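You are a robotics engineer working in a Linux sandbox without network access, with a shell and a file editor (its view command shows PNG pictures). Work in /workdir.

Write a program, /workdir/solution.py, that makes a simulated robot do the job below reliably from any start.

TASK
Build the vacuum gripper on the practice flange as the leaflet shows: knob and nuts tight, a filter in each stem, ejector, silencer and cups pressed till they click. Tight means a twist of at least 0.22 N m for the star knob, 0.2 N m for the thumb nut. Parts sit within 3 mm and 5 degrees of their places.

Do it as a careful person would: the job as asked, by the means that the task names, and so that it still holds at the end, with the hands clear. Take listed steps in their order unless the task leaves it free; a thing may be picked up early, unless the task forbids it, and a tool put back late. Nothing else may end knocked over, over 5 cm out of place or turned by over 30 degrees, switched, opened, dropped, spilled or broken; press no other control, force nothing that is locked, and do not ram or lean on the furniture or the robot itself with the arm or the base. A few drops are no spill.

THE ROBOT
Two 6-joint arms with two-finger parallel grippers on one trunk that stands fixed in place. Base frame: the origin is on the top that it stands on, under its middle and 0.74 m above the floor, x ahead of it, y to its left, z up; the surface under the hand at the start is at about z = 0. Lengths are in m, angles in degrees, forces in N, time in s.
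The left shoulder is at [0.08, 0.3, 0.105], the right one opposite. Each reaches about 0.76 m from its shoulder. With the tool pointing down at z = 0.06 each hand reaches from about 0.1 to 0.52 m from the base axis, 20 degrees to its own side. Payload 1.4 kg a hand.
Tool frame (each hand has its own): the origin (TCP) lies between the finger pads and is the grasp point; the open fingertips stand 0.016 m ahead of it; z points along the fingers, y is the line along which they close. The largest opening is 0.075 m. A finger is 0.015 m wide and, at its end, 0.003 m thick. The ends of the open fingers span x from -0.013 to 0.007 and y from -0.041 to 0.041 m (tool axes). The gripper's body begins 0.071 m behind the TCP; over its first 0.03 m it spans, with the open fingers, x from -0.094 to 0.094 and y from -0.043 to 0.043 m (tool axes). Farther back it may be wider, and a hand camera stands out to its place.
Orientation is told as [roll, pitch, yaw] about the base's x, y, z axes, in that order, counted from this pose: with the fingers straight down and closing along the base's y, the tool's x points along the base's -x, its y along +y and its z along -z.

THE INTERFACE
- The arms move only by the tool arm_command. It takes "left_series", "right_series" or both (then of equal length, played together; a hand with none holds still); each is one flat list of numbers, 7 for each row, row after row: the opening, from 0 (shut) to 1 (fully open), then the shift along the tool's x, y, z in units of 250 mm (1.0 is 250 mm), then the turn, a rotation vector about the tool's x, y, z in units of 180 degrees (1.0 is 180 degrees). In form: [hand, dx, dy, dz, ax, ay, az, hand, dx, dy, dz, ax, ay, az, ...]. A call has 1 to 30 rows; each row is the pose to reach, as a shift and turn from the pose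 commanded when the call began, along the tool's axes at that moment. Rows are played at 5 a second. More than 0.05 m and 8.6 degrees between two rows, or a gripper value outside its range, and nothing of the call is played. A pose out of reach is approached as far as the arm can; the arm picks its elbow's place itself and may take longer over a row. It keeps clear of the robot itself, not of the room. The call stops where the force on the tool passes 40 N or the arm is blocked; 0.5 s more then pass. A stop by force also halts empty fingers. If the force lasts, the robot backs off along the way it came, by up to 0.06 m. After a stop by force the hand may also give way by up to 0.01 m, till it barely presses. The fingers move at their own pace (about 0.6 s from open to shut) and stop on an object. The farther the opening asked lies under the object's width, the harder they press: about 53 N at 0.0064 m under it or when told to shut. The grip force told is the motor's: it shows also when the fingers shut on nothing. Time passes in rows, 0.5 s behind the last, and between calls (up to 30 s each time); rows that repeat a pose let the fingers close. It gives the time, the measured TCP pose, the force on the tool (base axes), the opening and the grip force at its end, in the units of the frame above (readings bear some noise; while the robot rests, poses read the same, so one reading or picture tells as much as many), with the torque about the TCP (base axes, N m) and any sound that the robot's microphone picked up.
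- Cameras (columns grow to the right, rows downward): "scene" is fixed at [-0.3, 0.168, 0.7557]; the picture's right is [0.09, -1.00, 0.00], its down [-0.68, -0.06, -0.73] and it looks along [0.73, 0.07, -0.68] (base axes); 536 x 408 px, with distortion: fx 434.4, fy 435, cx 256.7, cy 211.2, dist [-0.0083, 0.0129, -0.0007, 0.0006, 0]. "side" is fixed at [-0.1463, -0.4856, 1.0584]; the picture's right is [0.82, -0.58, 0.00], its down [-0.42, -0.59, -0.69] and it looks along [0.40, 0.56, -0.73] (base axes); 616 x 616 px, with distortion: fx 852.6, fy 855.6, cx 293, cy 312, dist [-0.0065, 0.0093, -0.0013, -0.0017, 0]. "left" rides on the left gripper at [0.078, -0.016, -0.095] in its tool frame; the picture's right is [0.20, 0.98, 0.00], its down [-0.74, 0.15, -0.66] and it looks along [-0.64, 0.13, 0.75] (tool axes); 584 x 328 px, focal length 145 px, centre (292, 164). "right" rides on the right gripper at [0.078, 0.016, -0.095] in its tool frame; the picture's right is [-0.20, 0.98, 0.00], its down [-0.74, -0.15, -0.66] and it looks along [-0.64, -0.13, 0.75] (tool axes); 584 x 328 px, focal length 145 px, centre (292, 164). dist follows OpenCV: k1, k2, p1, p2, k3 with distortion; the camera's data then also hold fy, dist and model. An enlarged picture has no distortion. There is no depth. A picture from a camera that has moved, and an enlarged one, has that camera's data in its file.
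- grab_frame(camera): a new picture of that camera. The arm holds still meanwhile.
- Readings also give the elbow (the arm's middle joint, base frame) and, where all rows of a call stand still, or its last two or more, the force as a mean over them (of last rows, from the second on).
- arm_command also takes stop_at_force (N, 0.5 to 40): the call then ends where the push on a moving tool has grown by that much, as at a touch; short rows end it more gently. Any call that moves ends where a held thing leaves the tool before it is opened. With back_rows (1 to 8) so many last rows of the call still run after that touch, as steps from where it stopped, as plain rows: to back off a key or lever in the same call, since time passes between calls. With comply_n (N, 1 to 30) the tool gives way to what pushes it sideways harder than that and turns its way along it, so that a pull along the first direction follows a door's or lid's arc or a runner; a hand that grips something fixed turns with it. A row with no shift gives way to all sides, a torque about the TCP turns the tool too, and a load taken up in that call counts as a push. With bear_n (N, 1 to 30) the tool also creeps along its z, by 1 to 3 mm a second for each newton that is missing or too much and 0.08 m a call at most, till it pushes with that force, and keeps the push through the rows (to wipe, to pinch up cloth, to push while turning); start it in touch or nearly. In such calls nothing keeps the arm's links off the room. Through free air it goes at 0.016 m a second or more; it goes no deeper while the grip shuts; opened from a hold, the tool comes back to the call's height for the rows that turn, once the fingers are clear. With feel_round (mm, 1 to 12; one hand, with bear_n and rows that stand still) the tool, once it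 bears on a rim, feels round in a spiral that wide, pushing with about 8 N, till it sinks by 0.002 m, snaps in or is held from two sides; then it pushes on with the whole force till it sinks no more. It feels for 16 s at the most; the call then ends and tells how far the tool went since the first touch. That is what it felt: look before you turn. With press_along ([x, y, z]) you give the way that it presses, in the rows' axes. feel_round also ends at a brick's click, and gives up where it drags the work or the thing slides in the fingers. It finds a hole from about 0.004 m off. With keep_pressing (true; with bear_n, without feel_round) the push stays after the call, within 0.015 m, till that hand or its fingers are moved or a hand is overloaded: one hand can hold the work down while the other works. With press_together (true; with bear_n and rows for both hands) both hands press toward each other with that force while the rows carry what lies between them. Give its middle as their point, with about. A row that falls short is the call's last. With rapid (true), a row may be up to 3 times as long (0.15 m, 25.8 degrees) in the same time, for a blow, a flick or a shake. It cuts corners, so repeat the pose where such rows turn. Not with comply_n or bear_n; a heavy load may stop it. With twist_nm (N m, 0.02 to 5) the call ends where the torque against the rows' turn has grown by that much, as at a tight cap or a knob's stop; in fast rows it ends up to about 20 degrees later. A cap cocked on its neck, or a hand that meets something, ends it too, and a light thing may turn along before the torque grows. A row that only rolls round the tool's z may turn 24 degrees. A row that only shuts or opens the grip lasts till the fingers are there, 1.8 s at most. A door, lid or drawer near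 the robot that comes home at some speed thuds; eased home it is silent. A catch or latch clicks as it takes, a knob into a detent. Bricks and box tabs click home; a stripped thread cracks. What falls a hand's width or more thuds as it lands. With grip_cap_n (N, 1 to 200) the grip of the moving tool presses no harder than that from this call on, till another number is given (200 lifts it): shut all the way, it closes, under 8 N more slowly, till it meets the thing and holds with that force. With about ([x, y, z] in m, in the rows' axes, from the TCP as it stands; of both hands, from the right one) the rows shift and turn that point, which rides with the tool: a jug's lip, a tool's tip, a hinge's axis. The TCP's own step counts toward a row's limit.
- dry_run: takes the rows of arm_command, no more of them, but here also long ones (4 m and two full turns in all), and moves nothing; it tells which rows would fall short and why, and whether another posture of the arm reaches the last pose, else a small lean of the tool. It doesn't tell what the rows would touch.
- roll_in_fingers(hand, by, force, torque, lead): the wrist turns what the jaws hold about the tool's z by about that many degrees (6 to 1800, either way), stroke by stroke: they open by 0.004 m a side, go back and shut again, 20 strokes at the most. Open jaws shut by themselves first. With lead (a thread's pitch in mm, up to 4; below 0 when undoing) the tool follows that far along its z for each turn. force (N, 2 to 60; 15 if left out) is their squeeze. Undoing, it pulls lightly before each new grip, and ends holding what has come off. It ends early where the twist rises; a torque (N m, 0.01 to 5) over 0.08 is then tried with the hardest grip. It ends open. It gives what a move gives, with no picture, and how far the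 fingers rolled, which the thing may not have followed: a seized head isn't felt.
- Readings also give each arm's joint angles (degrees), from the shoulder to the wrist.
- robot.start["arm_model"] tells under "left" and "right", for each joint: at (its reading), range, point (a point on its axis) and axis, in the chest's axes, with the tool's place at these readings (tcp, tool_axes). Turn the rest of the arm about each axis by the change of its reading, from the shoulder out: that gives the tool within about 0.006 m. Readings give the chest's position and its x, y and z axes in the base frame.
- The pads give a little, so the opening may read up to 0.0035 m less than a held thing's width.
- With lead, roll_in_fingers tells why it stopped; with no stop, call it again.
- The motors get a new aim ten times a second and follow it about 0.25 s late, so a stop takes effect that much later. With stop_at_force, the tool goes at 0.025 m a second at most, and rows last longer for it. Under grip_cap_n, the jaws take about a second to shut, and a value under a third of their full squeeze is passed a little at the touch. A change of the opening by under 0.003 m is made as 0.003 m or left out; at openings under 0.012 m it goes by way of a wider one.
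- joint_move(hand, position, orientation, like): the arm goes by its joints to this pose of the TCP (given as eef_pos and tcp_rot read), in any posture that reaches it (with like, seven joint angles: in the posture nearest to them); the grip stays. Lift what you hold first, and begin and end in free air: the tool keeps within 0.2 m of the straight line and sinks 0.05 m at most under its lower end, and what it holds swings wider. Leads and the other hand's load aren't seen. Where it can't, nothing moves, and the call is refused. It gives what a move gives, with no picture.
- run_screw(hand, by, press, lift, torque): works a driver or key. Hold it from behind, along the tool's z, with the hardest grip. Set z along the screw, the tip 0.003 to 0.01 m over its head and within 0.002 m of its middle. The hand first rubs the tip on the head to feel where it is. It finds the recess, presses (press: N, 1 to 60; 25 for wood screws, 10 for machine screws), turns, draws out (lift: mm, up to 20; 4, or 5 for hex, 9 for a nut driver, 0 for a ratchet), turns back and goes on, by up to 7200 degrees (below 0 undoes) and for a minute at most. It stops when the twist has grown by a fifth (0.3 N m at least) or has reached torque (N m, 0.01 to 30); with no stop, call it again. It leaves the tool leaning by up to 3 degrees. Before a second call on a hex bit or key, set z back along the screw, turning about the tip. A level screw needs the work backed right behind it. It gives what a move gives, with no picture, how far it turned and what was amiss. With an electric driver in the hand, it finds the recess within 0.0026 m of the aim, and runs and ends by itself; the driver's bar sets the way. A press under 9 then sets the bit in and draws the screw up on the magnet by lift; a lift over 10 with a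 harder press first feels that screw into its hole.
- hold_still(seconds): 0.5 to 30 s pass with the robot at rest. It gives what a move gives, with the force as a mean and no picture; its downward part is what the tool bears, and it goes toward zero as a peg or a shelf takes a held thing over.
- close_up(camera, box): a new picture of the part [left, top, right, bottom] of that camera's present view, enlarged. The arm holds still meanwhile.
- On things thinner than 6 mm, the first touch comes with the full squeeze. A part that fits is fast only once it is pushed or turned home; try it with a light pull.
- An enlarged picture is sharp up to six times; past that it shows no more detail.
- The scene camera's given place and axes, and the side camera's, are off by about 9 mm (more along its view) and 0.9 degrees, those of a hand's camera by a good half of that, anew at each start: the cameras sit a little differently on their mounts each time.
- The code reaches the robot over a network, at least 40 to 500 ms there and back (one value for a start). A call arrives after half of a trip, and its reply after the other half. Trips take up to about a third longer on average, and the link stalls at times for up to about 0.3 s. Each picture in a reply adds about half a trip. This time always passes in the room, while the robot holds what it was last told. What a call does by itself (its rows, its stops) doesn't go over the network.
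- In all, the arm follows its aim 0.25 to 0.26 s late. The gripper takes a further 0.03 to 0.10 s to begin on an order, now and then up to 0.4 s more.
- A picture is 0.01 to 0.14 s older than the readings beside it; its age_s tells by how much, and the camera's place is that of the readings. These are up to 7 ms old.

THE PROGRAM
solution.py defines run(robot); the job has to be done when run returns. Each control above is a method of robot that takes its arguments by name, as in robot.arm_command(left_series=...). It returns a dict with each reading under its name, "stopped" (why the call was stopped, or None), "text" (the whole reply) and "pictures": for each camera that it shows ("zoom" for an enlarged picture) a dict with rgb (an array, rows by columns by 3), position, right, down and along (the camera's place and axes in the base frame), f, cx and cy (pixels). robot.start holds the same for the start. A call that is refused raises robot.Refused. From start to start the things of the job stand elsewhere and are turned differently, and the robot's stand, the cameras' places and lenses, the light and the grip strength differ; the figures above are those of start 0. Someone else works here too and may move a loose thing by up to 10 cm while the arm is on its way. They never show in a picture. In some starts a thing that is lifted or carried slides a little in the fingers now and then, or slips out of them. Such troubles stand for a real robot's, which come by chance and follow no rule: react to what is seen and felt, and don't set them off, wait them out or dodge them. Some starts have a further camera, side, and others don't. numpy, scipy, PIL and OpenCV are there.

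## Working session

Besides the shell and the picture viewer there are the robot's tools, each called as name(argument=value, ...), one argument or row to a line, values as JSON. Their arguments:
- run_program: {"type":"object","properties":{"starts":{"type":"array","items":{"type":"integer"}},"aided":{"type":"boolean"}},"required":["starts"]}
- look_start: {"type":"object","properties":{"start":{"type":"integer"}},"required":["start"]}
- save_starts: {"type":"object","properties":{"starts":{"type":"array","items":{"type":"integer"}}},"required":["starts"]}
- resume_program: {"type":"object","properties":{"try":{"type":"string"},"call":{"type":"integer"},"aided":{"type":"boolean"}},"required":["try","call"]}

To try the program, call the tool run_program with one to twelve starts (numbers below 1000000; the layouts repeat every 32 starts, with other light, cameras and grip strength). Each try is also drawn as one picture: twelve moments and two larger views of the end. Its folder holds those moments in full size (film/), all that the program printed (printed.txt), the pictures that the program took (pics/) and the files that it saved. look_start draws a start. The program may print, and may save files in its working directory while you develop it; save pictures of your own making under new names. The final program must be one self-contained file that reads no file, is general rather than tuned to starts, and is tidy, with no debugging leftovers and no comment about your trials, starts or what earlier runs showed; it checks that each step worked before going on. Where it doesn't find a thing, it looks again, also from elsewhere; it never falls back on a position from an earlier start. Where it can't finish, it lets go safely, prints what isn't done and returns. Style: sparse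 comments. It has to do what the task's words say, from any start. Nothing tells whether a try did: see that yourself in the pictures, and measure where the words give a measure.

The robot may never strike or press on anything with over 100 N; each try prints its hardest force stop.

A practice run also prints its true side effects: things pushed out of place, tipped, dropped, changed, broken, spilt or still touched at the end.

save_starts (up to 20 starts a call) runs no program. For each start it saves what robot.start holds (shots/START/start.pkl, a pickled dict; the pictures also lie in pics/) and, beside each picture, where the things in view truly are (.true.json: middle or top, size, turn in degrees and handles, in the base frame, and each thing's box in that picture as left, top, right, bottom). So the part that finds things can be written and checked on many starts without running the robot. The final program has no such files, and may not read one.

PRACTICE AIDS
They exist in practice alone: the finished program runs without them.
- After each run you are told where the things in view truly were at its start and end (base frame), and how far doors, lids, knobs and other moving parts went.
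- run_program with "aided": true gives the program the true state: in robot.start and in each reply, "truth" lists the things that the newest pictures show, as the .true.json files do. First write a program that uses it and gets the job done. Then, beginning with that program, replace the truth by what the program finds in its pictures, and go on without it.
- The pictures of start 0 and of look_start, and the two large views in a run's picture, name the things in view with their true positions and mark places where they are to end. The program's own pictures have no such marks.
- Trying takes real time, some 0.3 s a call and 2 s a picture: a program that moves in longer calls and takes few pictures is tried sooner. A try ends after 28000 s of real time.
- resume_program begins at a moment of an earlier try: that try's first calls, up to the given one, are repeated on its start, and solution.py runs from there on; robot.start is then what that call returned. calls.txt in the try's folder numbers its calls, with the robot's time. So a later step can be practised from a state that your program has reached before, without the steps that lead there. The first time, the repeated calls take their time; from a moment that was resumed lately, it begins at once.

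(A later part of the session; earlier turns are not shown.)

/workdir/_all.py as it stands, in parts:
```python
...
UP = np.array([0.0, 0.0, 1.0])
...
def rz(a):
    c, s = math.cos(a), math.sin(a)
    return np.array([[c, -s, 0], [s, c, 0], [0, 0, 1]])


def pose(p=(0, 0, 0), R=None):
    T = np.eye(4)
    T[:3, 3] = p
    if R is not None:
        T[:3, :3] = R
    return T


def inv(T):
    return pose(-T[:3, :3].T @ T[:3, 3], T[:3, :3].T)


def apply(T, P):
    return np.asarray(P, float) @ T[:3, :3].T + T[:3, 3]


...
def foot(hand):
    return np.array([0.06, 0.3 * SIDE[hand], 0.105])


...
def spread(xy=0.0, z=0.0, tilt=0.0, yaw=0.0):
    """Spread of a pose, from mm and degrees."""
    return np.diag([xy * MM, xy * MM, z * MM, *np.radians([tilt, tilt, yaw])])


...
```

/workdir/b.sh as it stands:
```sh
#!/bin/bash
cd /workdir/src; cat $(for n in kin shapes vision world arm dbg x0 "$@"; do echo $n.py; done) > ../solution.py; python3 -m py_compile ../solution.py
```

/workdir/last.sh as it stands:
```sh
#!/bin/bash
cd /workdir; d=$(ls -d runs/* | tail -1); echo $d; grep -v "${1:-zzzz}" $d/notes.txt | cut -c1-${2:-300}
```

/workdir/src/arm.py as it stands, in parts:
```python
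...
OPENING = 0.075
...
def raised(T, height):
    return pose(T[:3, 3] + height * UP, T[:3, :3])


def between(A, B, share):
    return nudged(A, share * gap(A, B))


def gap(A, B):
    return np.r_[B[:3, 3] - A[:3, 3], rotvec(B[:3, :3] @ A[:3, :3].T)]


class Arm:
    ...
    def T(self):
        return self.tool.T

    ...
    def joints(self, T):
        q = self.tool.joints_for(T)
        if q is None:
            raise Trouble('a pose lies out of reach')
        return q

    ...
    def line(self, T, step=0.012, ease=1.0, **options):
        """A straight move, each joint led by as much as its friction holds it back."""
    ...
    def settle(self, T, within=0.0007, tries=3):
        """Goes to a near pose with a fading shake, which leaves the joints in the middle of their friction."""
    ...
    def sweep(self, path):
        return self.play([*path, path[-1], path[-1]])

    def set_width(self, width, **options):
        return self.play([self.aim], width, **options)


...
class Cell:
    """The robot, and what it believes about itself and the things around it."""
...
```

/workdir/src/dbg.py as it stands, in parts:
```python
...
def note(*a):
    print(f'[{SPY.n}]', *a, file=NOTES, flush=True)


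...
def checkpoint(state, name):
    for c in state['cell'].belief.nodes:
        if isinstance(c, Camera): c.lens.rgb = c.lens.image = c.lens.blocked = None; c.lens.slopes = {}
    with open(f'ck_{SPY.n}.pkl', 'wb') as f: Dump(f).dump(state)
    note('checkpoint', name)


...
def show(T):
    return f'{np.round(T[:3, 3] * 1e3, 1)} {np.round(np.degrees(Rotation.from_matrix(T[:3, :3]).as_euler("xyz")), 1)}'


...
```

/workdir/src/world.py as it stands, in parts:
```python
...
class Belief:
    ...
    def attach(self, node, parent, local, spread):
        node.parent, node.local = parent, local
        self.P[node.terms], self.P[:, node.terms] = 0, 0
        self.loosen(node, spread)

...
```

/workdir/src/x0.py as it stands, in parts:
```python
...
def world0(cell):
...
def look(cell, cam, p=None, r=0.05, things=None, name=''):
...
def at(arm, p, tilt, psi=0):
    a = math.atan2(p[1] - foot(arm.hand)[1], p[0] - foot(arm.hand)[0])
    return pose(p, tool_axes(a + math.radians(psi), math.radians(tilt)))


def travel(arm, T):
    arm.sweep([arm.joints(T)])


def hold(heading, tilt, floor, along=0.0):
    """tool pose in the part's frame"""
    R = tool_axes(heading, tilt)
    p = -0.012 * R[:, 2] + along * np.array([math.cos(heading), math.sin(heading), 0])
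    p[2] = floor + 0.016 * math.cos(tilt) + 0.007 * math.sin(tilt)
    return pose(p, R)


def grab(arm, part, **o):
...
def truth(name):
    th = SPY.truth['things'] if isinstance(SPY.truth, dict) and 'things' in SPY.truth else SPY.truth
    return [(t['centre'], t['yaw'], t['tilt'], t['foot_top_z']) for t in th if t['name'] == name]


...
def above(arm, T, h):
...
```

```bash
cd /workdir; cat >> src/x0.py <<'E'


def carry(arm, T, z=0.15):
    """lift, move, lower"""
    def high(T):
        return above(arm, T, max(0, z - T[2, 3]))
    a, b = arm.T, T
    way = [high(a) if a[2, 3] < z else a, high(b)]
    arm.sweep([arm.joints(between(a, way[0], 0.5)), arm.joints(way[0]), arm.joints(way[1]), arm.joints(between(way[1], b, 0.5)), arm.joints(b)])


def heading_at(arm, p, psi=0):
    d = p - foot(arm.hand)
    return math.atan2(d[1], d[0]) + math.radians(psi)


def yaw_of(T):
    return math.atan2(T[1, 0], T[0, 0])


def pick(arm, part, G, width, r=0.05, lift=0.03, **o):
    cell = arm.cell
    arm.grip = min(1, width / OPENING)
    carry(arm, above(arm, part.T @ G, 0.045))
    look(cell, arm.camera, part.p, r + 0.03)
    arm.line(above(arm, part.T @ G, 0.025)); look(cell, arm.camera, part.p, r)
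    arm.line(part.T @ G); arm.settle(part.T @ G, 0.001, 2); look(cell, arm.camera, part.p, r)
    note('gap', gap(arm.T, part.T @ G)[:3] * 1e3, arm.force)
    grab(arm, part, **o); look(cell, arm.camera, part.p, r)
    arm.line(raised(arm.T, 0.015), 0.005); note('lifted', arm.force, arm.width)
    arm.line(above(arm, arm.T, lift)); look(cell, arm.camera, part.p, r); note(show(part.local))


def seat_pose(arm, part, base, local, heading=None):
    S = base.T @ local
    if heading is not None:
        y = -part.local[1, :3] if False else part.local[1, :3]
        S = pose(S[:3, 3], rz(heading + math.pi / 2 - math.atan2(y[1], y[0])))
    return S @ inv(part.local)


def insert(arm, part, base, local, entry, heading=None, r=0.05, over=0.008, name=None, tries=6):
    cell = arm.cell
    G = lambda h, d=(0, 0): pose([d[0], d[1], h]) @ seat_pose(arm, part, base, local, heading)
    rel = lambda: inv(base.T @ local) @ part.T
    carry(arm, G(entry + 0.025))
    look(cell, arm.camera, part.p, r + 0.04)
    arm.line(G(entry + 0.008))
    for k in range(tries):
        arm.settle(G(entry + 0.006), 0.001, 1)
        look(cell, arm.camera, part.p, r)
        if part.kind == 'frame':
            for c in cell.fixed: look(cell, c, part.p, 0.12, [part, base])
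        arm.settle(G(entry + 0.005), 0.0007, 2)
        a = show(rel())
        arm.line(G(entry - 0.010), 0.0025)
        note('try', a, '->', show(rel()), arm.force)
        if rel()[2, 3] < entry - 0.004: break
        arm.line(G(entry + 0.007))
    for h in np.arange(entry - 0.016, -over - 0.0059, -0.006):
        arm.line(G(h), 0.003); note('push %.0f' % (h * 1e3), show(rel()), arm.force, arm.torque)
    look(cell, arm.camera, part.p, r); note(show(rel()), name and truth(name))
    return G


def release(arm, part, base, local, width, name=None, r=0.05):
    cell = arm.cell
    arm.line(raised(arm.T, -0.002))
    now = inv(base.T) @ part.T
    arm.set_width(width)
    cell.belief.attach(part, base, local if part.kind in ('frame', 'keeper') else pose(local[:3, 3]), spread(0.5, 3, 0.7, 1))
    arm.held = None
    arm.line(above(arm, arm.T, 0.03))
    look(cell, arm.camera, part.p, r + 0.02); note('released', show(inv(local) @ part.local), name and truth(name))
E
cat > src/e1.py <<'E'


def main(robot):
    cell = Cell(robot); W = world0(cell); L = cell.arms[0]; cam = L.camera
    travel(L, at(L, (0.3, 0.45, 0.12), 0))
    for w in (0.075, 0.05):
        L.set_width(w); look(cell, cam, np.array(apply(L.T, [-0.01, 0, 0])), 0.055, L.fingers, 'fingers')
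    L.set_width(0.075)
    for c in cell.fixed: look(cell, c)
    travel(L, at(L, (0.36, 0.3, 0.15), 20)); look(cell, cam); look(cell, cam, W['flange'].p, 0.1)
    travel(L, at(L, (0.45, 0.26, 0.125), 35, 50)); look(cell, cam); look(cell, cam, W['flange'].p + 0.03 * UP, 0.07)
    fr = W['frame']; fl = W['flange']
    pick(L, fr, hold(math.pi, math.radians(37), 0.003), 0.075, 0.08)
    checkpoint(W, 'frame held')
    insert(L, fr, fl, pose([0, 0, 0.04]), 0.032, None, 0.09, name='gripper frame')
    release(L, fr, fl, pose([0, 0, 0.04]), 0.07, 'gripper frame', 0.09)
    checkpoint(W, 'frame on')
    kn = W['knob']
    pick(L, kn, hold(heading_at(L, kn.p) - yaw_of(kn.T), 0, 0.003), 0.055, 0.04)
    checkpoint(W, 'knob held')
    insert(L, kn, fr, pose([0, 0, 0.016]), 0.016, heading_at(L, fr.p, 60), 0.06, -0.004, 'star knob', 1)
    checkpoint(W, 'knob on')
E
./b.sh e1
```

```text
(no output)
```

run_program(
  starts=[0],
  aided=true,
)

```text
start 0: the program ran to its end; ended at 95 s after 69 calls; force stops 0; side effects: none; picture: runs/019_start0/film.png
truly, at the start (base frame, m): gripper frame middle [0.612, 0.511, 0.02], turned -167.0 degrees; cup stem middle [0.458, 0.109, 0.029], turned -120.0 degrees; filter middle [0.414, 0.134, 0.016], turned -120.0 degrees; cup stem middle [0.434, 0.067, 0.029], turned -120.0 degrees; filter middle [0.39, 0.092, 0.016], turned -120.0 degrees; cup stem middle [0.41, 0.026, 0.029], turned -120.0 degrees; filter middle [0.367, 0.05, 0.016], turned -120.0 degrees; cup stem middle [0.386, -0.016, 0.029], turned -120.0 degrees; filter middle [0.343, 0.009, 0.016], turned -120.0 degrees; keeper plate middle [0.754, 0.437, 0.016], turned -47.0 degrees; keeper plate middle [0.803, 0.384, 0.016], turned -47.0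 degrees; star knob middle [0.214, 0.264, 0.008], turned -124.0 degrees; suction cup middle [0.334, 0.231, 0.018], turned -146.0 degrees; suction cup middle [0.301, 0.128, 0.018], turned -155.0 degrees; suction cup middle [0.226, 0.064, 0.018], turned -155.0 degrees; suction cup middle [0.169, -0.046, 0.018], turned -143.0 degrees
truly, at the end (base frame, m): gripper frame middle [0.451, 0.26, 0.062], turned -135.0 degrees; cup stem middle [0.458, 0.109, 0.029], turned -120.0 degrees; filter middle [0.414, 0.134, 0.016], turned -120.0 degrees; cup stem middle [0.434, 0.067, 0.029], turned -120.0 degrees; filter middle [0.39, 0.092, 0.016], turned -120.0 degrees; cup stem middle [0.41, 0.026, 0.029], turned -120.0 degrees; filter middle [0.367, 0.05, 0.016], turned -120.0 degrees; cup stem middle [0.386, -0.016, 0.029], turned -120.0 degrees; filter middle [0.343, 0.009, 0.016], turned -120.0 degrees; keeper plate middle [0.754, 0.437, 0.016], turned -47.0 degrees; keeper plate middle [0.803, 0.384, 0.016], turned -47.0 degrees; star knob middle [0.214, 0.264, 0.008], turned -124.0 degrees; suction cup middle [0.334, 0.231, 0.018], turned -146.0 degrees; suction cup middle [0.301, 0.128, 0.018], turned -155.0 degrees; suction cup middle [0.226, 0.064, 0.018], turned -155.0 degrees; suction cup middle [0.169, -0.046, 0.018], turned -143.0 degrees
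calls 69 real 74
```

```bash
cd /workdir; ./last.sh zzz 200; grep -v "None left joints allow a turn about the tool's z of: [^|]*$" $(ls -d runs/* | tail -1)/texts.txt | grep -v close_up | cut -c1-300
```

```text
runs/019_start0
[3] look fingers left [('finger+', 0.72, 155), ('finger-', 0.86, 174)] x2 3.6
[5] look fingers left [('finger+', 0.78, 159), ('finger-', 0.92, 184)] x2 3.2
[7] look  side [('frame', 0.96, 500), ('flange', 0.96, 500), ('keeper', 0.69, 251), ('keeper', 0.76, 251), ('knob', 0.8, 115)] x2 4.6
[8] look  scene [('frame', 0.15, 229), ('flange', 0.83, 230), ('keeper', 0.72, 232), ('keeper', 0.68, 163), ('knob', 0.9, 71)] x2 4.6
[10] look  left [('flange', 0.91, 471), ('cup', 1.0, 125), ('tray', 0.98, 82), ('stem', 0.36, 181), ('filter', 1.0, 40)] x2 2.3
[11] look  left [('flange', 0.91, 468), ('stem', 0.73, 75), ('filter', 1.0, 40)] x2 3.9
[13] look  left [('flange', 0.94, 386)] x2 10.3
[14] look  left [('flange', 0.87, 389)] x2 3.9
[16] look  left [('frame', 0.9, 500), ('keeper', 0.72, 192), ('keeper', 0.6, 234)] x2 7.8
[18] look  left [('frame', 0.87, 500), ('keeper', 0.67, 169), ('keeper', 0.67, 195)] x2 15.7
[21] look  left [('frame', 0.8, 453), ('keeper', 0.66, 56), ('keeper', 0.92, 74)] x2 6.2
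[21] gap [-0.45 -1.65 -2.26] [-0.8 -1.2 -0.4]
[22] grabbed frame width 0.0479 force 52.8 [ 8.  -0.  21.3] [180.   37.1   0. ]
[23] look  left [('frame', 0.79, 407), ('keeper', 0.58, 71), ('keeper', 0.93, 89)] x2 0.9
[24] lifted [-1.1 -2.1 -2.7] 0.0479
[26] look  left [('frame', 0.79, 415), ('keeper', 0.69, 176), ('keeper', 0.69, 249)] x2 1.7
[26] [ 8.4  0.2 21.3] [179.8  37.1  -0. ]
[26] checkpoint frame held
[28] look  left [('frame', 0.82, 500), ('flange', 0.57, 14)] x2 0.6
[31] look  left [('frame', 0.82, 444), ('flange', 0.62, 24)] x2 2.1
[32] look  side [('frame', 0.85, 463), ('flange', 0.68, 209)] x2 10.3
[33] look  scene [('frame', 0.53, 500), ('flange', 0.43, 215)] x2 6.5
[36] try [ 2.2 -0.8 34.3] [-0.5 -0.5 -0.1] -> [ 0.3 -0.6 22.7] [-0.  -0.3  0. ] [-0.2  0.1 -2.8]
[37] push 16 [ 0.9 -0.7 16.8] [ 0.  -0.2  0. ] [-0.4  0.1 -2.6] [-0.02  0.05 -0.04]
[38] push 10 [ 1.3  0.1 10. ] [-0.2 -0.1  0. ] [-0.1 -1.  -2.9] [-0.04  0.02  0.01]
[39] push 4 [-0.1 -0.1  4.1] [-0.3 -0.1  0.1] [-0.3  0.  -2.2] [-0.06  0.   -0.01]
[40] push -2 [0.5 0.4 2.1] [-0.2 -0.1  0.1] [-0.9  0.1  1. ] [-0.02 -0.03  0.06]
[41] push -8 [-0.3  0.1  1.4] [-0.   0.   0.2] [-2.7 -0.9  6. ] [-0.03 -0.12  0.05]
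[42] look  left [('frame', 0.79, 419), ('flange', 0.71, 92)] x2 1.3
[42] [-0.1  0.3  1.7] [0.  0.  0.1] [([0.452, 0.26, 0.062], -135.0, 1, [0.041, 0.083])]
[46] look  left [('frame', 0.88, 500), ('flange', 0.79, 168)] x2 2.6
[46] released [0.3 0.2 1.6] [0.5 0.2 0. ] [([0.451, 0.26, 0.062], -135.0, 0, [0.042, 0.082])]
[46] checkpoint frame on
[48] look  left [('knob', 0.81, 113), ('nut', 0.73, 89), ('cup', 0.0, 0)] x2 14.7
[50] look  left [('knob', 0.72, 112), ('nut', 0.69, 32)] x2 3.9
[54] look  left [('knob', 0.73, 113), ('nut', 0.73, 33)] x2 0.7
[54] gap [ -6.02  -0.88 -17.9 ] [ 1.3 -0.1  0.3]
[55] grabbed knob width 0.0 force 40.4 [ 4.6 -0.  36.4] [180.   -0.2 180. ]
[56] look  left [('knob', 0.71, 104), ('nut', 0.55, 29)] x2 25.4
[57] lifted [-0.1 -0.3  0. ] 0.0
[59] look  left [('knob', 0.0, 104), ('cup', 0.0, 0)] x2 0.0
[59] [ 4.6 -1.4 36.6] [-179.9   -0.1 -180. ]
[59] checkpoint knob held
[61] look  left [('frame', 0.93, 477), ('flange', 0.89, 322), ('knob', 0.08, 96), ('cup', 0.11, 18)] x2 19.4
[64] look  left [('frame', 0.9, 277), ('flange', 0.83, 211), ('knob', 0.01, 90)] x2 8.5
[67] try [-4.7  4.2 24.2] [  -0.4   -0.8 -170.9] -> [-1.6  0.2  7.8] [  -0.1   -0.4 -170.9] [ 0.8 -0.3  0. ]
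[68] push 0 [-0.1 -0.9  0.9] [   0.1   -0.2 -170.9] [0.6 0.2 0.3] [ 0.   -0.01 -0.01]
[69] look  left [('frame', 0.97, 205), ('flange', 0.84, 215), ('knob', 0.0, 97)] x2 5.1
[69] [-0.8 -1.4  1.5] [   0.3   -0.4 -170.8] [([0.214, 0.264, 0.008], -124.0, 0, [0.0, 0.016])]
[69] checkpoint knob on
7 None grab_frame {'camera': 'side'} None taken
8 None grab_frame {'camera': 'scene'} None taken
10 None grab_frame {'camera': 'left'} None taken
13 None grab_frame {'camera': 'left'} None taken
51 66.5 arm_command {} None left hand out of reach, approached as far as the arm can: row 1 (row 1: the arm would meet the robot's body; short by 0.009 m and 0.0 degrees) | left joints allow a turn about the tool's z of: [0.0, -130.0]
53 70.3 arm_command {} None left hand out of reach, approached as far as the arm can: row 2 (row 2: the arm would meet the robot's body; short by 0.006 m and 3.0 degrees) | left joints allow a turn about the tool's z of: [0.0, -130.0]
```

```bash
cd /workdir && ls && wc -l src/*.py && cat b.sh last.sh && cat src/kin.py
```

```text
__pycache__
_all.py
b.sh
build.sh
calls.py
devlib.py
err0.pkl
last.sh
lay.pkl
lay.py
mont.py
old
pics
refine.py
runs
shots
solution.py
src
start0
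t.py
v
w0.pkl
world0.py
  172 src/arm.py
   52 src/arm0.py
   87 src/dbg.py
   15 src/dbg0.py
   22 src/e1.py
   17 src/e2.py
   19 src/e3.py
   16 src/e4.py
  127 src/kin.py
  153 src/shapes.py
   29 src/t1.py
   37 src/t2.py
   21 src/t3.py
  253 src/vision.py
  176 src/world.py
  175 src/x0.py
 1371 total
#!/bin/bash
cd /workdir/src; cat $(for n in kin shapes vision world arm dbg x0 "$@"; do echo $n.py; done) > ../solution.py; python3 -m py_compile ../solution.py
#!/bin/bash
cd /workdir; d=$(ls -d runs/* | tail -1); echo $d; grep -v "${1:-zzzz}" $d/notes.txt | cut -c1-${2:-300}
import math

import cv2
import numpy as np
from scipy.spatial.transform import Rotation

DOWN = np.diag([-1.0, 1.0, -1.0])
UP = np.array([0.0, 0.0, 1.0])


def rot(v):
    return Rotation.from_rotvec(np.asarray(v, float)).as_matrix()


def rotvec(R):
    return Rotation.from_matrix(R).as_rotvec()


def rx(a):
    c, s = math.cos(a), math.sin(a)
    return np.array([[1, 0, 0], [0, c, -s], [0, s, c]])


def ry(a):
    c, s = math.cos(a), math.sin(a)
    return np.array([[c, 0, s], [0, 1, 0], [-s, 0, c]])


def rz(a):
    c, s = math.cos(a), math.sin(a)
    return np.array([[c, -s, 0], [s, c, 0], [0, 0, 1]])


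def pose(p=(0, 0, 0), R=None):
    T = np.eye(4)
    T[:3, 3] = p
    if R is not None:
        T[:3, :3] = R
    return T


def inv(T):
    return pose(-T[:3, :3].T @ T[:3, 3], T[:3, :3].T)


def apply(T, P):
    return np.asarray(P, float) @ T[:3, :3].T + T[:3, 3]


def unit(v):
    return np.asarray(v, float) / np.linalg.norm(v)


def wrap(a):
    return (a + math.pi) % (2 * math.pi) - math.pi


def rpy_to_R(rpy):
    return Rotation.from_euler('xyz', rpy, degrees=True).as_matrix() @ DOWN


def R_to_rpy(R):
    return Rotation.from_matrix(R @ DOWN).as_euler('xyz', degrees=True)


# Joint vector: turn, shoulder, elbow, wrist pitch, wrist yaw, roll; radians, the same sense on both arms.
SIDE = {'left': 1, 'right': -1}
UPPER, FORE, FORE_BEND = 0.264, 0.25224, math.atan2(0.06, 0.245)
WRIST, HAND, CRANK = 0.074, 0.1663, 0.044
LOW = np.radians([-148, -88, 16, -88, -88, -118])
HIGH = np.radians([148, 118, 175, 88, 88, 118])


def foot(hand):
    return np.array([0.06, 0.3 * SIDE[hand], 0.105])


def joints_of(hand, angles):
    a, s = np.radians(angles), SIDE[hand]
    return np.array([-s * a[0], a[1], a[3], a[4], s * (a[5] - math.pi / 2), s * a[6]])


def chain(hand, q):
    """Points on the six joint axes, the axes, and the tool's pose."""
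    R1 = rz(q[0])
    shoulder = foot(hand) + 0.02 * R1[:, 0]
    elbow = shoulder + UPPER * (R1 @ ry(q[1]))[:, 2]
    wrist = elbow + FORE * (R1 @ ry(q[1] + q[2] - FORE_BEND))[:, 2]
    R4 = R1 @ ry(q[1] + q[2] + q[3])
    cross = wrist + WRIST * R4[:, 2]
    R5 = R4 @ rx(-q[4])
    R6 = R5 @ rz(-q[5])
    T = pose(cross + R6 @ [CRANK, 0, HAND], R6)
    points = np.array([foot(hand), shoulder, elbow, wrist, cross, cross])
    axes = np.array([UP, R1[:, 1], R1[:, 1], R1[:, 1], -R4[:, 0], -R5[:, 2]])
    return points, axes, T


def forward(hand, q):
    return chain(hand, q)[2]


def inverse(hand, T):
    """Joint vector for a tool pose (limits unchecked), or None if it lies too far."""
    R = T[:3, :3]
    c = T[:3, 3] - R @ [CRANK, 0, HAND] - foot(hand)
    q0 = math.atan2(c[1], c[0])
    L = rz(-q0) @ R
    q4 = math.asin(max(-1.0, min(1.0, L[1, 2])))
    pitch = math.atan2(L[0, 2], L[2, 2]) % (2 * math.pi)
    E = (ry(pitch) @ rx(-q4)).T @ L
    q5 = -math.atan2(E[1, 0], E[0, 0])
    r = math.hypot(c[0], c[1]) - 0.02 - WRIST * math.sin(pitch)
    h = c[2] - WRIST * math.cos(pitch)
    cos = (r * r + h * h - UPPER ** 2 - FORE ** 2) / (2 * UPPER * FORE)
    if abs(cos) > 1:
        return None
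    bend = math.acos(cos)
    q1 = math.atan2(r, h) - math.atan2(FORE * math.sin(bend), UPPER + FORE * math.cos(bend))
    q2 = bend + FORE_BEND
    return np.array([q0, q1, q2, pitch - q1 - q2, q4, q5])


def slack(hand, T):
    """Degrees left to the nearest joint limit; negative when out of reach."""
    q = inverse(hand, T)
    return -90.0 if q is None else math.degrees(min((q - LOW).min(), (HIGH - q).min()))
```

```bash
cd /workdir && cat src/shapes.py src/vision.py
```

```text
# ---------------------------------------------------------------- shapes of the parts (mm in, metres kept)

MM = 0.001
STEP = 1.6 * MM


def circle(x, y, z, r, step=STEP):
    a = np.linspace(0, 2 * math.pi, max(20, int(2 * math.pi * r / step)), endpoint=False)
    c, s = np.cos(a), np.sin(a)
    return np.stack([x + r * c, y + r * s, z + 0 * a], 1), np.stack([-s, c, 0 * a], 1)


def segment(a, b, step=STEP):
    a, b = np.asarray(a, float), np.asarray(b, float)
    n = max(1, int(np.linalg.norm(b - a) / step))
    return a + np.outer((np.arange(n) + 0.5) / n, b - a), np.tile(unit(b - a), (n, 1))


def joined(curves):
    return tuple(np.concatenate(column) for column in zip(*curves))


class Round:
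    """An upright turned piece, given as (radius, height) pairs from below."""

    def __init__(self, cue, profile, at=(0, 0)):
        self.cue = cue
        self.r, self.z = np.array(profile, float).T * MM
        self.x, self.y = np.array(at, float) * MM
        self.z0, self.z1 = self.z[0], self.z[-1]
        self.centre = np.array([self.x, self.y, (self.z0 + self.z1) / 2])
        self.size = math.hypot(self.r.max(), (self.z1 - self.z0) / 2)
        self.rims = [circle(self.x, self.y, z, r) for r, z in zip(self.r, self.z)]

    def inside(self, P):
        return np.hypot(P[..., 0] - self.x, P[..., 1] - self.y) < np.interp(P[..., 2], self.z, self.r)

    def edges(self, eye):
        curves = list(self.rims)
        away, bearing = math.hypot(eye[0] - self.x, eye[1] - self.y), math.atan2(eye[1] - self.y, eye[0] - self.x)
        for r0, z0, r1, z1 in zip(self.r, self.z, self.r[1:], self.z[1:]):
            reach = r0 + (r1 - r0) * (eye[2] - z0) / (z1 - z0)
            if z1 - z0 > 2.5 * MM and abs(reach) < away:
                for sign in (-1, 1):
                    a = bearing + sign * math.acos(reach / away)
                    c, s = math.cos(a), math.sin(a)
                    curves.append(segment([self.x + r0 * c, self.y + r0 * s, z0], [self.x + r1 * c, self.y + r1 * s, z1]))
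        return joined(curves)


class Slab:
    """A level plate with rounded corners."""

    def __init__(self, cue, length, width, z0, z1, corner=0.0, at=(0, 0), step=2.5):
        self.cue = cue
        self.half = np.array([length, width]) * MM / 2
        self.z0, self.z1, self.corner = z0 * MM, z1 * MM, corner * MM
        self.centre = np.array([*at, (z0 + z1) / 2]) * MM
        self.size = math.hypot(*self.half, (self.z1 - self.z0) / 2)
        (a, b), (c, d) = self.half, self.half - self.corner
        curves = []
        for z in (self.z0, self.z1):
            for s in (-1, 1):
                curves += [segment([-c, s * b, z], [c, s * b, z], step * MM), segment([s * a, -d, z], [s * a, d, z], step * MM)]
            if corner > 2:
                P, T = circle(0, 0, z, self.corner)
                curves.append((P + np.sign(P) * [c, d, 0], T))
        P, T = joined(curves)
        self.outline = P + [*self.centre[:2], 0], T

    def inside(self, P):
        d = np.maximum(np.abs(P[..., :2] - self.centre[:2]) - self.half + self.corner, 0)
        return np.hypot(d[..., 0], d[..., 1]) <= self.corner

    def edges(self, eye):
        return self.outline


class Wedge:
    """A piece of oblong section, given as rows (z, x0, x1, y0, y1)."""

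    def __init__(self, cue, rows):
        self.cue = cue
        self.z, *self.sides = np.array(rows, float).T * MM
        self.z0, self.z1 = self.z[0], self.z[-1]
        x0, x1, y0, y1 = self.sides
        ribs = np.array([np.stack([x, y, self.z], 1) for x, y in ((x0, y0), (x1, y0), (x1, y1), (x0, y1))])
        self.centre = (ribs.min((0, 1)) + ribs.max((0, 1))) / 2
        self.size = np.linalg.norm(ribs - self.centre, axis=2).max()
        self.outline = joined([segment(a, b, MM) for rib in ribs for a, b in zip(rib, rib[1:])]
                              + [segment(ribs[k - 1, -1], ribs[k, -1], 0.3 * MM) for k in range(4)])

    def inside(self, P):
        x0, x1, y0, y1 = (np.interp(P[..., 2], self.z, side) for side in self.sides)
        return (P[..., 0] > x0) & (P[..., 0] < x1) & (P[..., 1] > y0) & (P[..., 1] < y1)

    def edges(self, eye):
        return self.outline


class Shape:
    """Solid pieces, and marks: level circles (cue of their inside, x, y, z, radius)."""

    def __init__(self, solids, marks=()):
        self.solids = solids
        self.marks = []
        for cue, *place in marks:
            x, y, z, r = np.array(place, float) * MM
            P, T = circle(x, y, z, r)
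            self.marks.append((cue, P, T, np.cross(T, UP)))


CORNERS = [(i, j) for i in (-1, 1) for j in (-1, 1)]
STEM_AT, STUD_AT, PORT_AT = (87, 50), 87, 45
FLANGE_TOP, FRAME_THICK, COLLAR, KEEPER_THICK, TRAY_TOP, REST_TOP = 40, 16, 4, 8, 14, 12

FINGER = [(-68, -94, 6.5, 2.5, 25), (-50, -94, 6.5, 2.5, 23), (-38, -58.5, 6.5, 2.1, 16.2), (-17.6, -35.5, 6.5, 0.75, 7.5),
          (12, -7.4, 6.5, -0.1, 2.05), (13, -6.4, 5.5, -0.1, 1.9)]


def finger(sign):
    rows = [(z, x0, x1, *sorted((sign * y0, sign * y1))) for z, x0, x1, y0, y1 in FINGER]
    return Shape([Wedge(None, rows[:3]), Wedge('dark', rows[2:4]), Wedge('dark', rows[3:])])


# Each part's origin is the middle of the face that it rests on once built in.
SHAPES = {
    'finger+': finger(1), 'finger-': finger(-1),
    'palm': Shape([Slab(None, 106, 92, -89, -61, 0, (-44, 0)), Round(None, [(29, -165), (29, -89)], (-44, 0))]),
    'flange': Shape(
        [Slab('dark', 130, 100, 0, 6), Round('light', [(34, 6), (34, 17), (28, 30)]),
         Round('any', [(31.5, 32), (31.5, 40)]), Round('any', [(4, 40), (4, 69), (3, 70)]),
         Round('any', [(3, 40), (3, 50), (1.5, 52)], (0, -16))],
        [('light', 54 * i, 39 * j, 7, 4.6) for i, j in CORNERS]),
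    'frame': Shape(
        [Slab('blue', 150, 48, 0, 16)] + [Slab('blue', 34, 136, 0, 16, 7, (s * STUD_AT, 0)) for s in (-1, 1)]
        + [Round('any', [(3, 16), (3, 39), (2, 40)], (s * STUD_AT, 0)) for s in (-1, 1)],
        [('hole', i * STEM_AT[0], j * STEM_AT[1], 16, 8.3) for i, j in CORNERS]
        + [('yellow', -PORT_AT, 0, 16.1, 13), ('red', PORT_AT, 0, 16.1, 15), ('hole', 0, 0, 16, 4.3), ('hole', 0, -16, 16, 3.4)]),
    'keeper': Shape([Slab('dark', 34, 136, 0, 8, 6)], [('any', 0, s * STEM_AT[1], 8, 11.4) for s in (-1, 1)] + [('hole', 0, 0, 8, 3.5)]),
    'rest': Shape([Slab('wood', 112, 10, 0, 12, 0, (0, s * 28)) for s in (-1, 1)]),
    'tray': Shape([Slab('wood', 240, 100, 0, 14, step=4)]),
    'stem': Shape([Round(None, [(8, -10), (8, 0)]), Round('any', [(14, 0), (14, 4)]), Round('any', [(11, 4), (11, 38.5), (9.5, 40)])],
                  [('hole', 0, 0, 39.5, 6.6), ('any', 0, 0, 4, 14)]),
    'filter': Shape([Round('white', [(6, 0), (6, 23), (5, 24)])]),
    'silencer': Shape([Round(None, [(5, -10), (5, 0)]), Round('yellow', [(9, 0), (9, 30), (7, 32)])]),
    'ejector': Shape([Round(None, [(7, -10), (7, 0)]), Round('red', [(11, 0), (11, 30), (9, 32)]), Round('dark', [(6.5, 32), (6.5, 38)])]),
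    'knob': Shape([Round('dark', [(17.2, 0), (17.2, 16)])], [('hole', 0, 0, 16, 4.2)]),
    'nut': Shape([Round('yellow', [(12.5, 0), (12.5, 13)])], [('hole', 0, 0, 13, 3.3)]),
    'cup': Shape([Round('green', [(14.5, 0), (14.5, 12), (19.5, 18.5), (14, 25), (21, 34), (21, 35)])]),
}


# ---------------------------------------------------------------- fitting shapes to pictures

# Weights on red, green and blue under which a thing reads higher than what lies around it.
CUES = {'blue': (-1, 0, 1), 'green': (-0.5, 1, -0.5), 'yellow': (0.5, 0.5, -1), 'wood': (1.2, 0, -1.2), 'red': (1, -1, 0),
        'dark': (-0.33, -0.33, -0.33), 'hole': (-0.4, -0.4, -0.6), 'light': (0.33, 0.33, 0.33), 'white': (0, 0, 1),
        'any': (0.33, 0.33, 0.33)}
CUE_NAMES = list(CUES)
ANY = CUE_NAMES.index('any')


class Body:
    """A shape at a pose."""

    def __init__(self, kind, T):
        self.kind, self.T, self.shape = kind, T, SHAPES[kind]


def table_white(rgb):
    px = rgb.reshape(-1, 3)[::7].astype(float)
    level = px.mean(1)
    px = px[(np.ptp(px, axis=1) < 0.25 * level) & (level > 0.55 * np.percentile(level, 90))]
    return np.median(px, axis=0)


class View:
    def __init__(self, picture, white=None):
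        self.rgb = picture['rgb']
        self.h, self.w = self.rgb.shape[:2]
        self.f = np.array([picture['f'], picture.get('fy') or picture['f']], float)
        self.c = np.array([picture['cx'], picture['cy']], float) - 0.5
        dist = picture.get('dist')
        if dist is not None and np.any(dist):
            K = np.array([[self.f[0], 0, self.c[0]], [0, self.f[1], self.c[1]], [0, 0, 1]])
            self.rgb = cv2.undistort(self.rgb, K, np.array(dist, float))
        u, _, v = np.linalg.svd(np.array([picture['right'], picture['down'], picture['along']], float).T)
        self.T = pose(picture['position'], u @ v)
        self.white = table_white(self.rgb) if white is None else white
        self.image = (self.rgb / self.white).astype(np.float32)
        self.blocked = np.zeros((self.h, self.w), bool)
        self.slopes = {}

    def pixels(self, C):
        return C[..., :2] / np.maximum(C[..., 2:], 1e-3) * self.f + self.c

    def project(self, P):
        return self.pixels(apply(inv(self.T), P))

    def rays(self, uv):
        d = (np.asarray(uv, float) - self.c) / self.f
        return np.concatenate([d, np.ones_like(d[..., :1])], -1) @ self.T[:3, :3].T

    def on_level(self, uv, z):
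        d = self.rays(uv)
        return self.T[:3, 3] + d * ((z - self.T[2, 3]) / np.minimum(d[..., 2:], -1e-3))

    def free(self, uv, margin=2):
        u, v = uv[..., 0], uv[..., 1]
        ok = (u > margin) & (v > margin) & (u < self.w - 1 - margin) & (v < self.h - 1 - margin)
        return ok & ~self.blocked[np.clip(v, 0, self.h - 1).astype(int), np.clip(u, 0, self.w - 1).astype(int)]

    def slope(self, cue, blur):
        """Gradient of a cue, scaled so that a sharp step reads as its height."""
        if (cue, blur) not in self.slopes:
            g = cv2.GaussianBlur(self.image @ np.float32(CUES[CUE_NAMES[cue]]), (0, 0), blur)
            k = 2.5 * math.hypot(blur, 1.0) / 8
            self.slopes[cue, blur] = np.dstack([cv2.Sobel(g, -1, 1, 0), cv2.Sobel(g, -1, 0, 1)]) * k
        return self.slopes[cue, blur]

    def falls(self, uv, normal, cues, blur):
        """How much each sample's cue falls along its normal; uv is samples by trials by 2."""
        out = np.zeros(uv.shape[:2], np.float32)
        for cue in np.unique(cues):
            pick = cues == cue
            g = cv2.remap(self.slope(cue, blur), uv[pick].astype(np.float32), None, cv2.INTER_LINEAR)
            n = normal[pick][:, None, :].astype(np.float32)
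            along = -(g[..., 0] * n[..., 0] + g[..., 1] * n[..., 1])
            across = np.abs(g[..., 0] * n[..., 1] - g[..., 1] * n[..., 0])
            out[pick] = np.maximum((np.abs(along) if cue == ANY else along) - 0.7 * across, 0)
        return out


def first_hits(things, eye, dirs):
    """For rays eye + t * dirs: t of the first solid met, and a number for its thing and cue."""
    depth, owner = np.full(len(dirs), np.inf), np.full(len(dirs), -1)
    steps = np.linspace(0.002, 0.998, 24)
    for k, thing in enumerate(things):
        back = inv(thing.T)
        e, D = apply(back, eye), dirs @ back[:3, :3].T
        dd = (D * D).sum(1)
        for solid in thing.shape.solids:
            mid = D @ (solid.centre - e) / dd
            half = solid.size ** 2 - ((e + D * mid[:, None] - solid.centre) ** 2).sum(1)
            near = np.flatnonzero((half > 0) & (mid > 0))
            if not len(near):
                continue
            d, half, mid = D[near], np.sqrt(half[near] / dd[near]), mid[near]
            dz = np.where(np.abs(d[:, 2]) < 1e-6, 1e-6, d[:, 2])
            ta, tb = (solid.z0 - e[2]) / dz, (solid.z1 - e[2]) / dz
            lo, hi = np.maximum(np.minimum(ta, tb), mid - half), np.minimum(np.maximum(ta, tb), mid + half)
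            t = lo[:, None] + (hi - lo)[:, None] * steps
            t = np.where(solid.inside(e + d[:, None] * t[..., None]) & (hi > lo)[:, None], t, np.inf).min(1)
            nearer = t < depth[near]
            depth[near[nearer]] = t[nearer]
            owner[near[nearer]] = 16 * k + (CUE_NAMES.index(solid.cue) if solid.cue else 15)
    return depth, owner


def visible_edges(view, thing, scene, most=500):
    """The thing's edges that the view shows: points in its own frame, outward normals in the picture, cues."""
    things = [thing] + [t for t in scene if t is not thing]
    eye, to_camera = view.T[:3, 3], inv(view.T) @ thing.T
    own_eye = apply(inv(thing.T), eye)
    parts = [(s.cue, *s.edges(own_eye), None) for s in thing.shape.solids if s.cue] + thing.shape.marks
    P, T = joined([p[1:3] for p in parts])
    cues = np.concatenate([np.full(len(p[1]), CUE_NAMES.index(p[0])) for p in parts])
    out = np.concatenate([np.zeros_like(p[1]) if p[3] is None else p[3] for p in parts])
    C = apply(to_camera, P)
    uv = view.pixels(C)
    keep = (C[:, 2] > 0.02) & view.free(uv) & (apply(thing.T, P)[:, 2] > -0.002)
    P, T, cues, out, C, uv = (a[keep] for a in (P, T, cues, out, C, uv))
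    if not len(P):
        return P, uv, cues
    along = view.pixels(apply(to_camera, P + 1e-4 * T)) - uv
    normal = along[:, ::-1] * [1, -1] / (np.linalg.norm(along, axis=1, keepdims=True) + 1e-9)
    side = normal * (0.45 * MM * view.f[0] / C[:, 2:])
    depth, owner = first_hits(things, eye, view.rays(np.concatenate([uv - side, uv + side])))
    depth, owner = depth.reshape(2, -1), owner.reshape(2, -1)
    is_mark = out.any(1)
    mine = owner == cues
    grain = 5 * MM * C[:, 2] / np.linalg.norm(C, axis=1)
    behind = np.where(mine[0], depth[1], depth[0]) > C[:, 2] - 0.3 * grain
    front = np.where(mine[0], depth[0], depth[1]) > C[:, 2] - 2 * grain
    alike = np.where(mine[0], owner[1], owner[0])
    outline = (mine[0] != mine[1]) & behind & front & ((alike < 0) | (alike % 16 != cues) | (cues == ANY))
    keep = np.where(is_mark, (depth.min(0) > C[:, 2] - 0.5 * grain) & (own_eye[2] > P[:, 2]), outline)
    outward = ((view.pixels(apply(to_camera, P + 1e-4 * out)) - uv) * normal).sum(1) > 0
    normal = normal * np.where(np.where(is_mark, outward, mine[0]), 1, -1)[:, None]
    keep = np.flatnonzero(keep)
    if len(keep) > most:
        keep = keep[np.linspace(0, len(keep) - 1, most).astype(int)]
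    return P[keep], normal[keep], cues[keep]


def pixel_motion(view, P):
    """Pixels of world points and their change with the points' places."""
    C = apply(inv(view.T), P)
    A = np.zeros((len(P), 2, 3))
    A[:, 0, 0], A[:, 1, 1] = view.f[0] / C[:, 2], view.f[1] / C[:, 2]
    A[:, :, 2] = -view.f * C[:, :2] / C[:, 2:] ** 2
    return view.pixels(C), A @ view.T[:3, :3].T


def twist_motion(A, arms):
    return np.concatenate([A, np.cross(arms[:, None, :], A)], 2)


def nudged(T, x, pivot=None):
    """A pose shifted by x[:3] and turned by x[3:] about the pivot, both in base axes."""
    pivot = T[:3, 3] if pivot is None else pivot
    R = rot(x[3:6])
    return pose(pivot + x[:3] + R @ (T[:3, 3] - pivot), R @ T[:3, :3])


def strength(fall):
    fall = np.maximum(fall - 0.02, 0)
    return fall / (fall + 0.08)


def search(view, uv, normal, cues, J, trials=1500):
    """The change x (unit normal prior) whose pixel shifts J x put the most samples on edges."""
    rng = np.random.default_rng(0)
    if len(uv) > 260:
        pick = np.linspace(0, len(uv) - 1, 260).astype(int)
        uv, normal, cues, J = uv[pick], normal[pick], cues[pick], J[pick]
    _, gain, axes = np.linalg.svd(J.reshape(-1, J.shape[2]) / math.sqrt(len(J)), full_matrices=False)
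    X = rng.normal(size=(trials, len(gain))) * np.where(np.arange(len(gain)) < 2, 1.3, 0.8) @ axes
    X[0] = 0
    blur = min([b for b in (1, 1.5, 2, 3, 4, 6) if b > gain[0] / 8] + [8])
    while True:
        moved = uv[:, None] + np.moveaxis(J @ X.T, 2, 1)
        score = strength(view.falls(moved, normal, cues, blur)).mean(0) - 0.004 * (X * X).sum(1)
        best = X[np.argsort(-score)[:12]]
        if blur == 1 and len(X) < trials:
            return best[0]
        scatter = np.minimum(1.0 * blur / np.maximum(gain, 1e-6), 0.5)
        X = np.repeat(best, 40, 0) + (rng.normal(size=(480, len(gain))) * scatter) @ axes
        X[::40] = best
        blur = max([b for b in (1.5, 2, 3, 4, 6) if b < 0.7 * blur] + [1])


def settle(view, uv, normal, cues, J, x, reach=5):
    """Robust least squares from the change x (from the samples' places) on; gives residuals and weights."""
    offsets = np.arange(-reach, reach + 0.01, 0.5)
    fall = view.falls(uv[:, None] + normal[:, None] * offsets[:, None], normal, cues, 1)
    a, b, c = fall[:, :-2], fall[:, 1:-1], fall[:, 2:]
    peak = np.where((b >= a) & (b > c) & (b > 0.35 * fall.max(1, keepdims=True)), strength(b), 0)
    where = offsets[1:-1] + 0.25 * (a - c) / np.minimum(a - 2 * b + c, -1e-6)
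    N = (normal[:, :, None] * J).sum(1)
    share = min(1.0, 60 / len(uv))
    step = np.zeros(len(x))
    rows = np.arange(len(uv))
    for width in (2.5, 2.0, 1.5, 1.2, 1.0, 1.0):
        like = peak / (1 + ((where - (N @ step)[:, None]) / width) ** 2) ** 2
        k = like.argmax(1)
        weight, target = like[rows, k], np.where(like[rows, k] > 0, where[rows, k], 0)
        H = N.T @ (N * (weight * share / 0.5 ** 2)[:, None]) + np.eye(len(x))
        step = np.linalg.solve(H, N.T @ (weight * share / 0.5 ** 2 * target) - x)
    found = (peak[rows, k] > 0.25) & (np.abs(target - N @ step) < 1.5)
    return x + step, np.linalg.inv(H), found, target


class Fit:
    """Moves bodies by spread @ x (six rows each: shift and turn; x is unit normal) till their edges meet the picture's."""

    def __init__(self, view, bodies, spread, others=(), wide=True):
        self.view, self.bodies, self.scene = view, bodies, list(bodies) + list(others)
        self.spreads = spread.reshape(len(bodies), 6, -1)
        self.starts = [b.T for b in bodies]
        self.x, self.cov = np.zeros(spread.shape[1]), np.eye(spread.shape[1])
        self.support, self.count = np.zeros(len(bodies)), np.zeros(len(bodies), int)
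        for turn in range(3):
            if turn < 2:
                self.edges = [visible_edges(view, b, self.scene) for b in bodies]
            uv, normal, cues, J, whose = self.samples()
            if len(uv) < 8:
                return
            if turn == 0 and wide:
                self.place(search(view, uv, normal, cues, J))
                continue
            x, self.cov, self.found = settle(view, uv, normal, cues, J, self.x)[:3]
            self.place(x)
        self.count = np.bincount(whose, minlength=len(bodies))
        self.support = np.bincount(whose, self.found, len(bodies)) / np.maximum(self.count, 1)

    def place(self, x):
        self.x = x
        for body, start, spread in zip(self.bodies, self.starts, self.spreads):
            body.T = nudged(start, spread @ x)

    def samples(self):
        out = []
        for k, (body, spread, (P, normal, cues)) in enumerate(zip(self.bodies, self.spreads, self.edges)):
            P = apply(body.T, P)
            uv, A = pixel_motion(self.view, P)
            out.append((uv, normal, cues, twist_motion(A, P - body.T[:3, 3]) @ spread, np.full(len(P), k)))
        return joined(out)


def spread(xy=0.0, z=0.0, tilt=0.0, yaw=0.0):
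    """Spread of a pose, from mm and degrees."""
    return np.diag([xy * MM, xy * MM, z * MM, *np.radians([tilt, tilt, yaw])])
```

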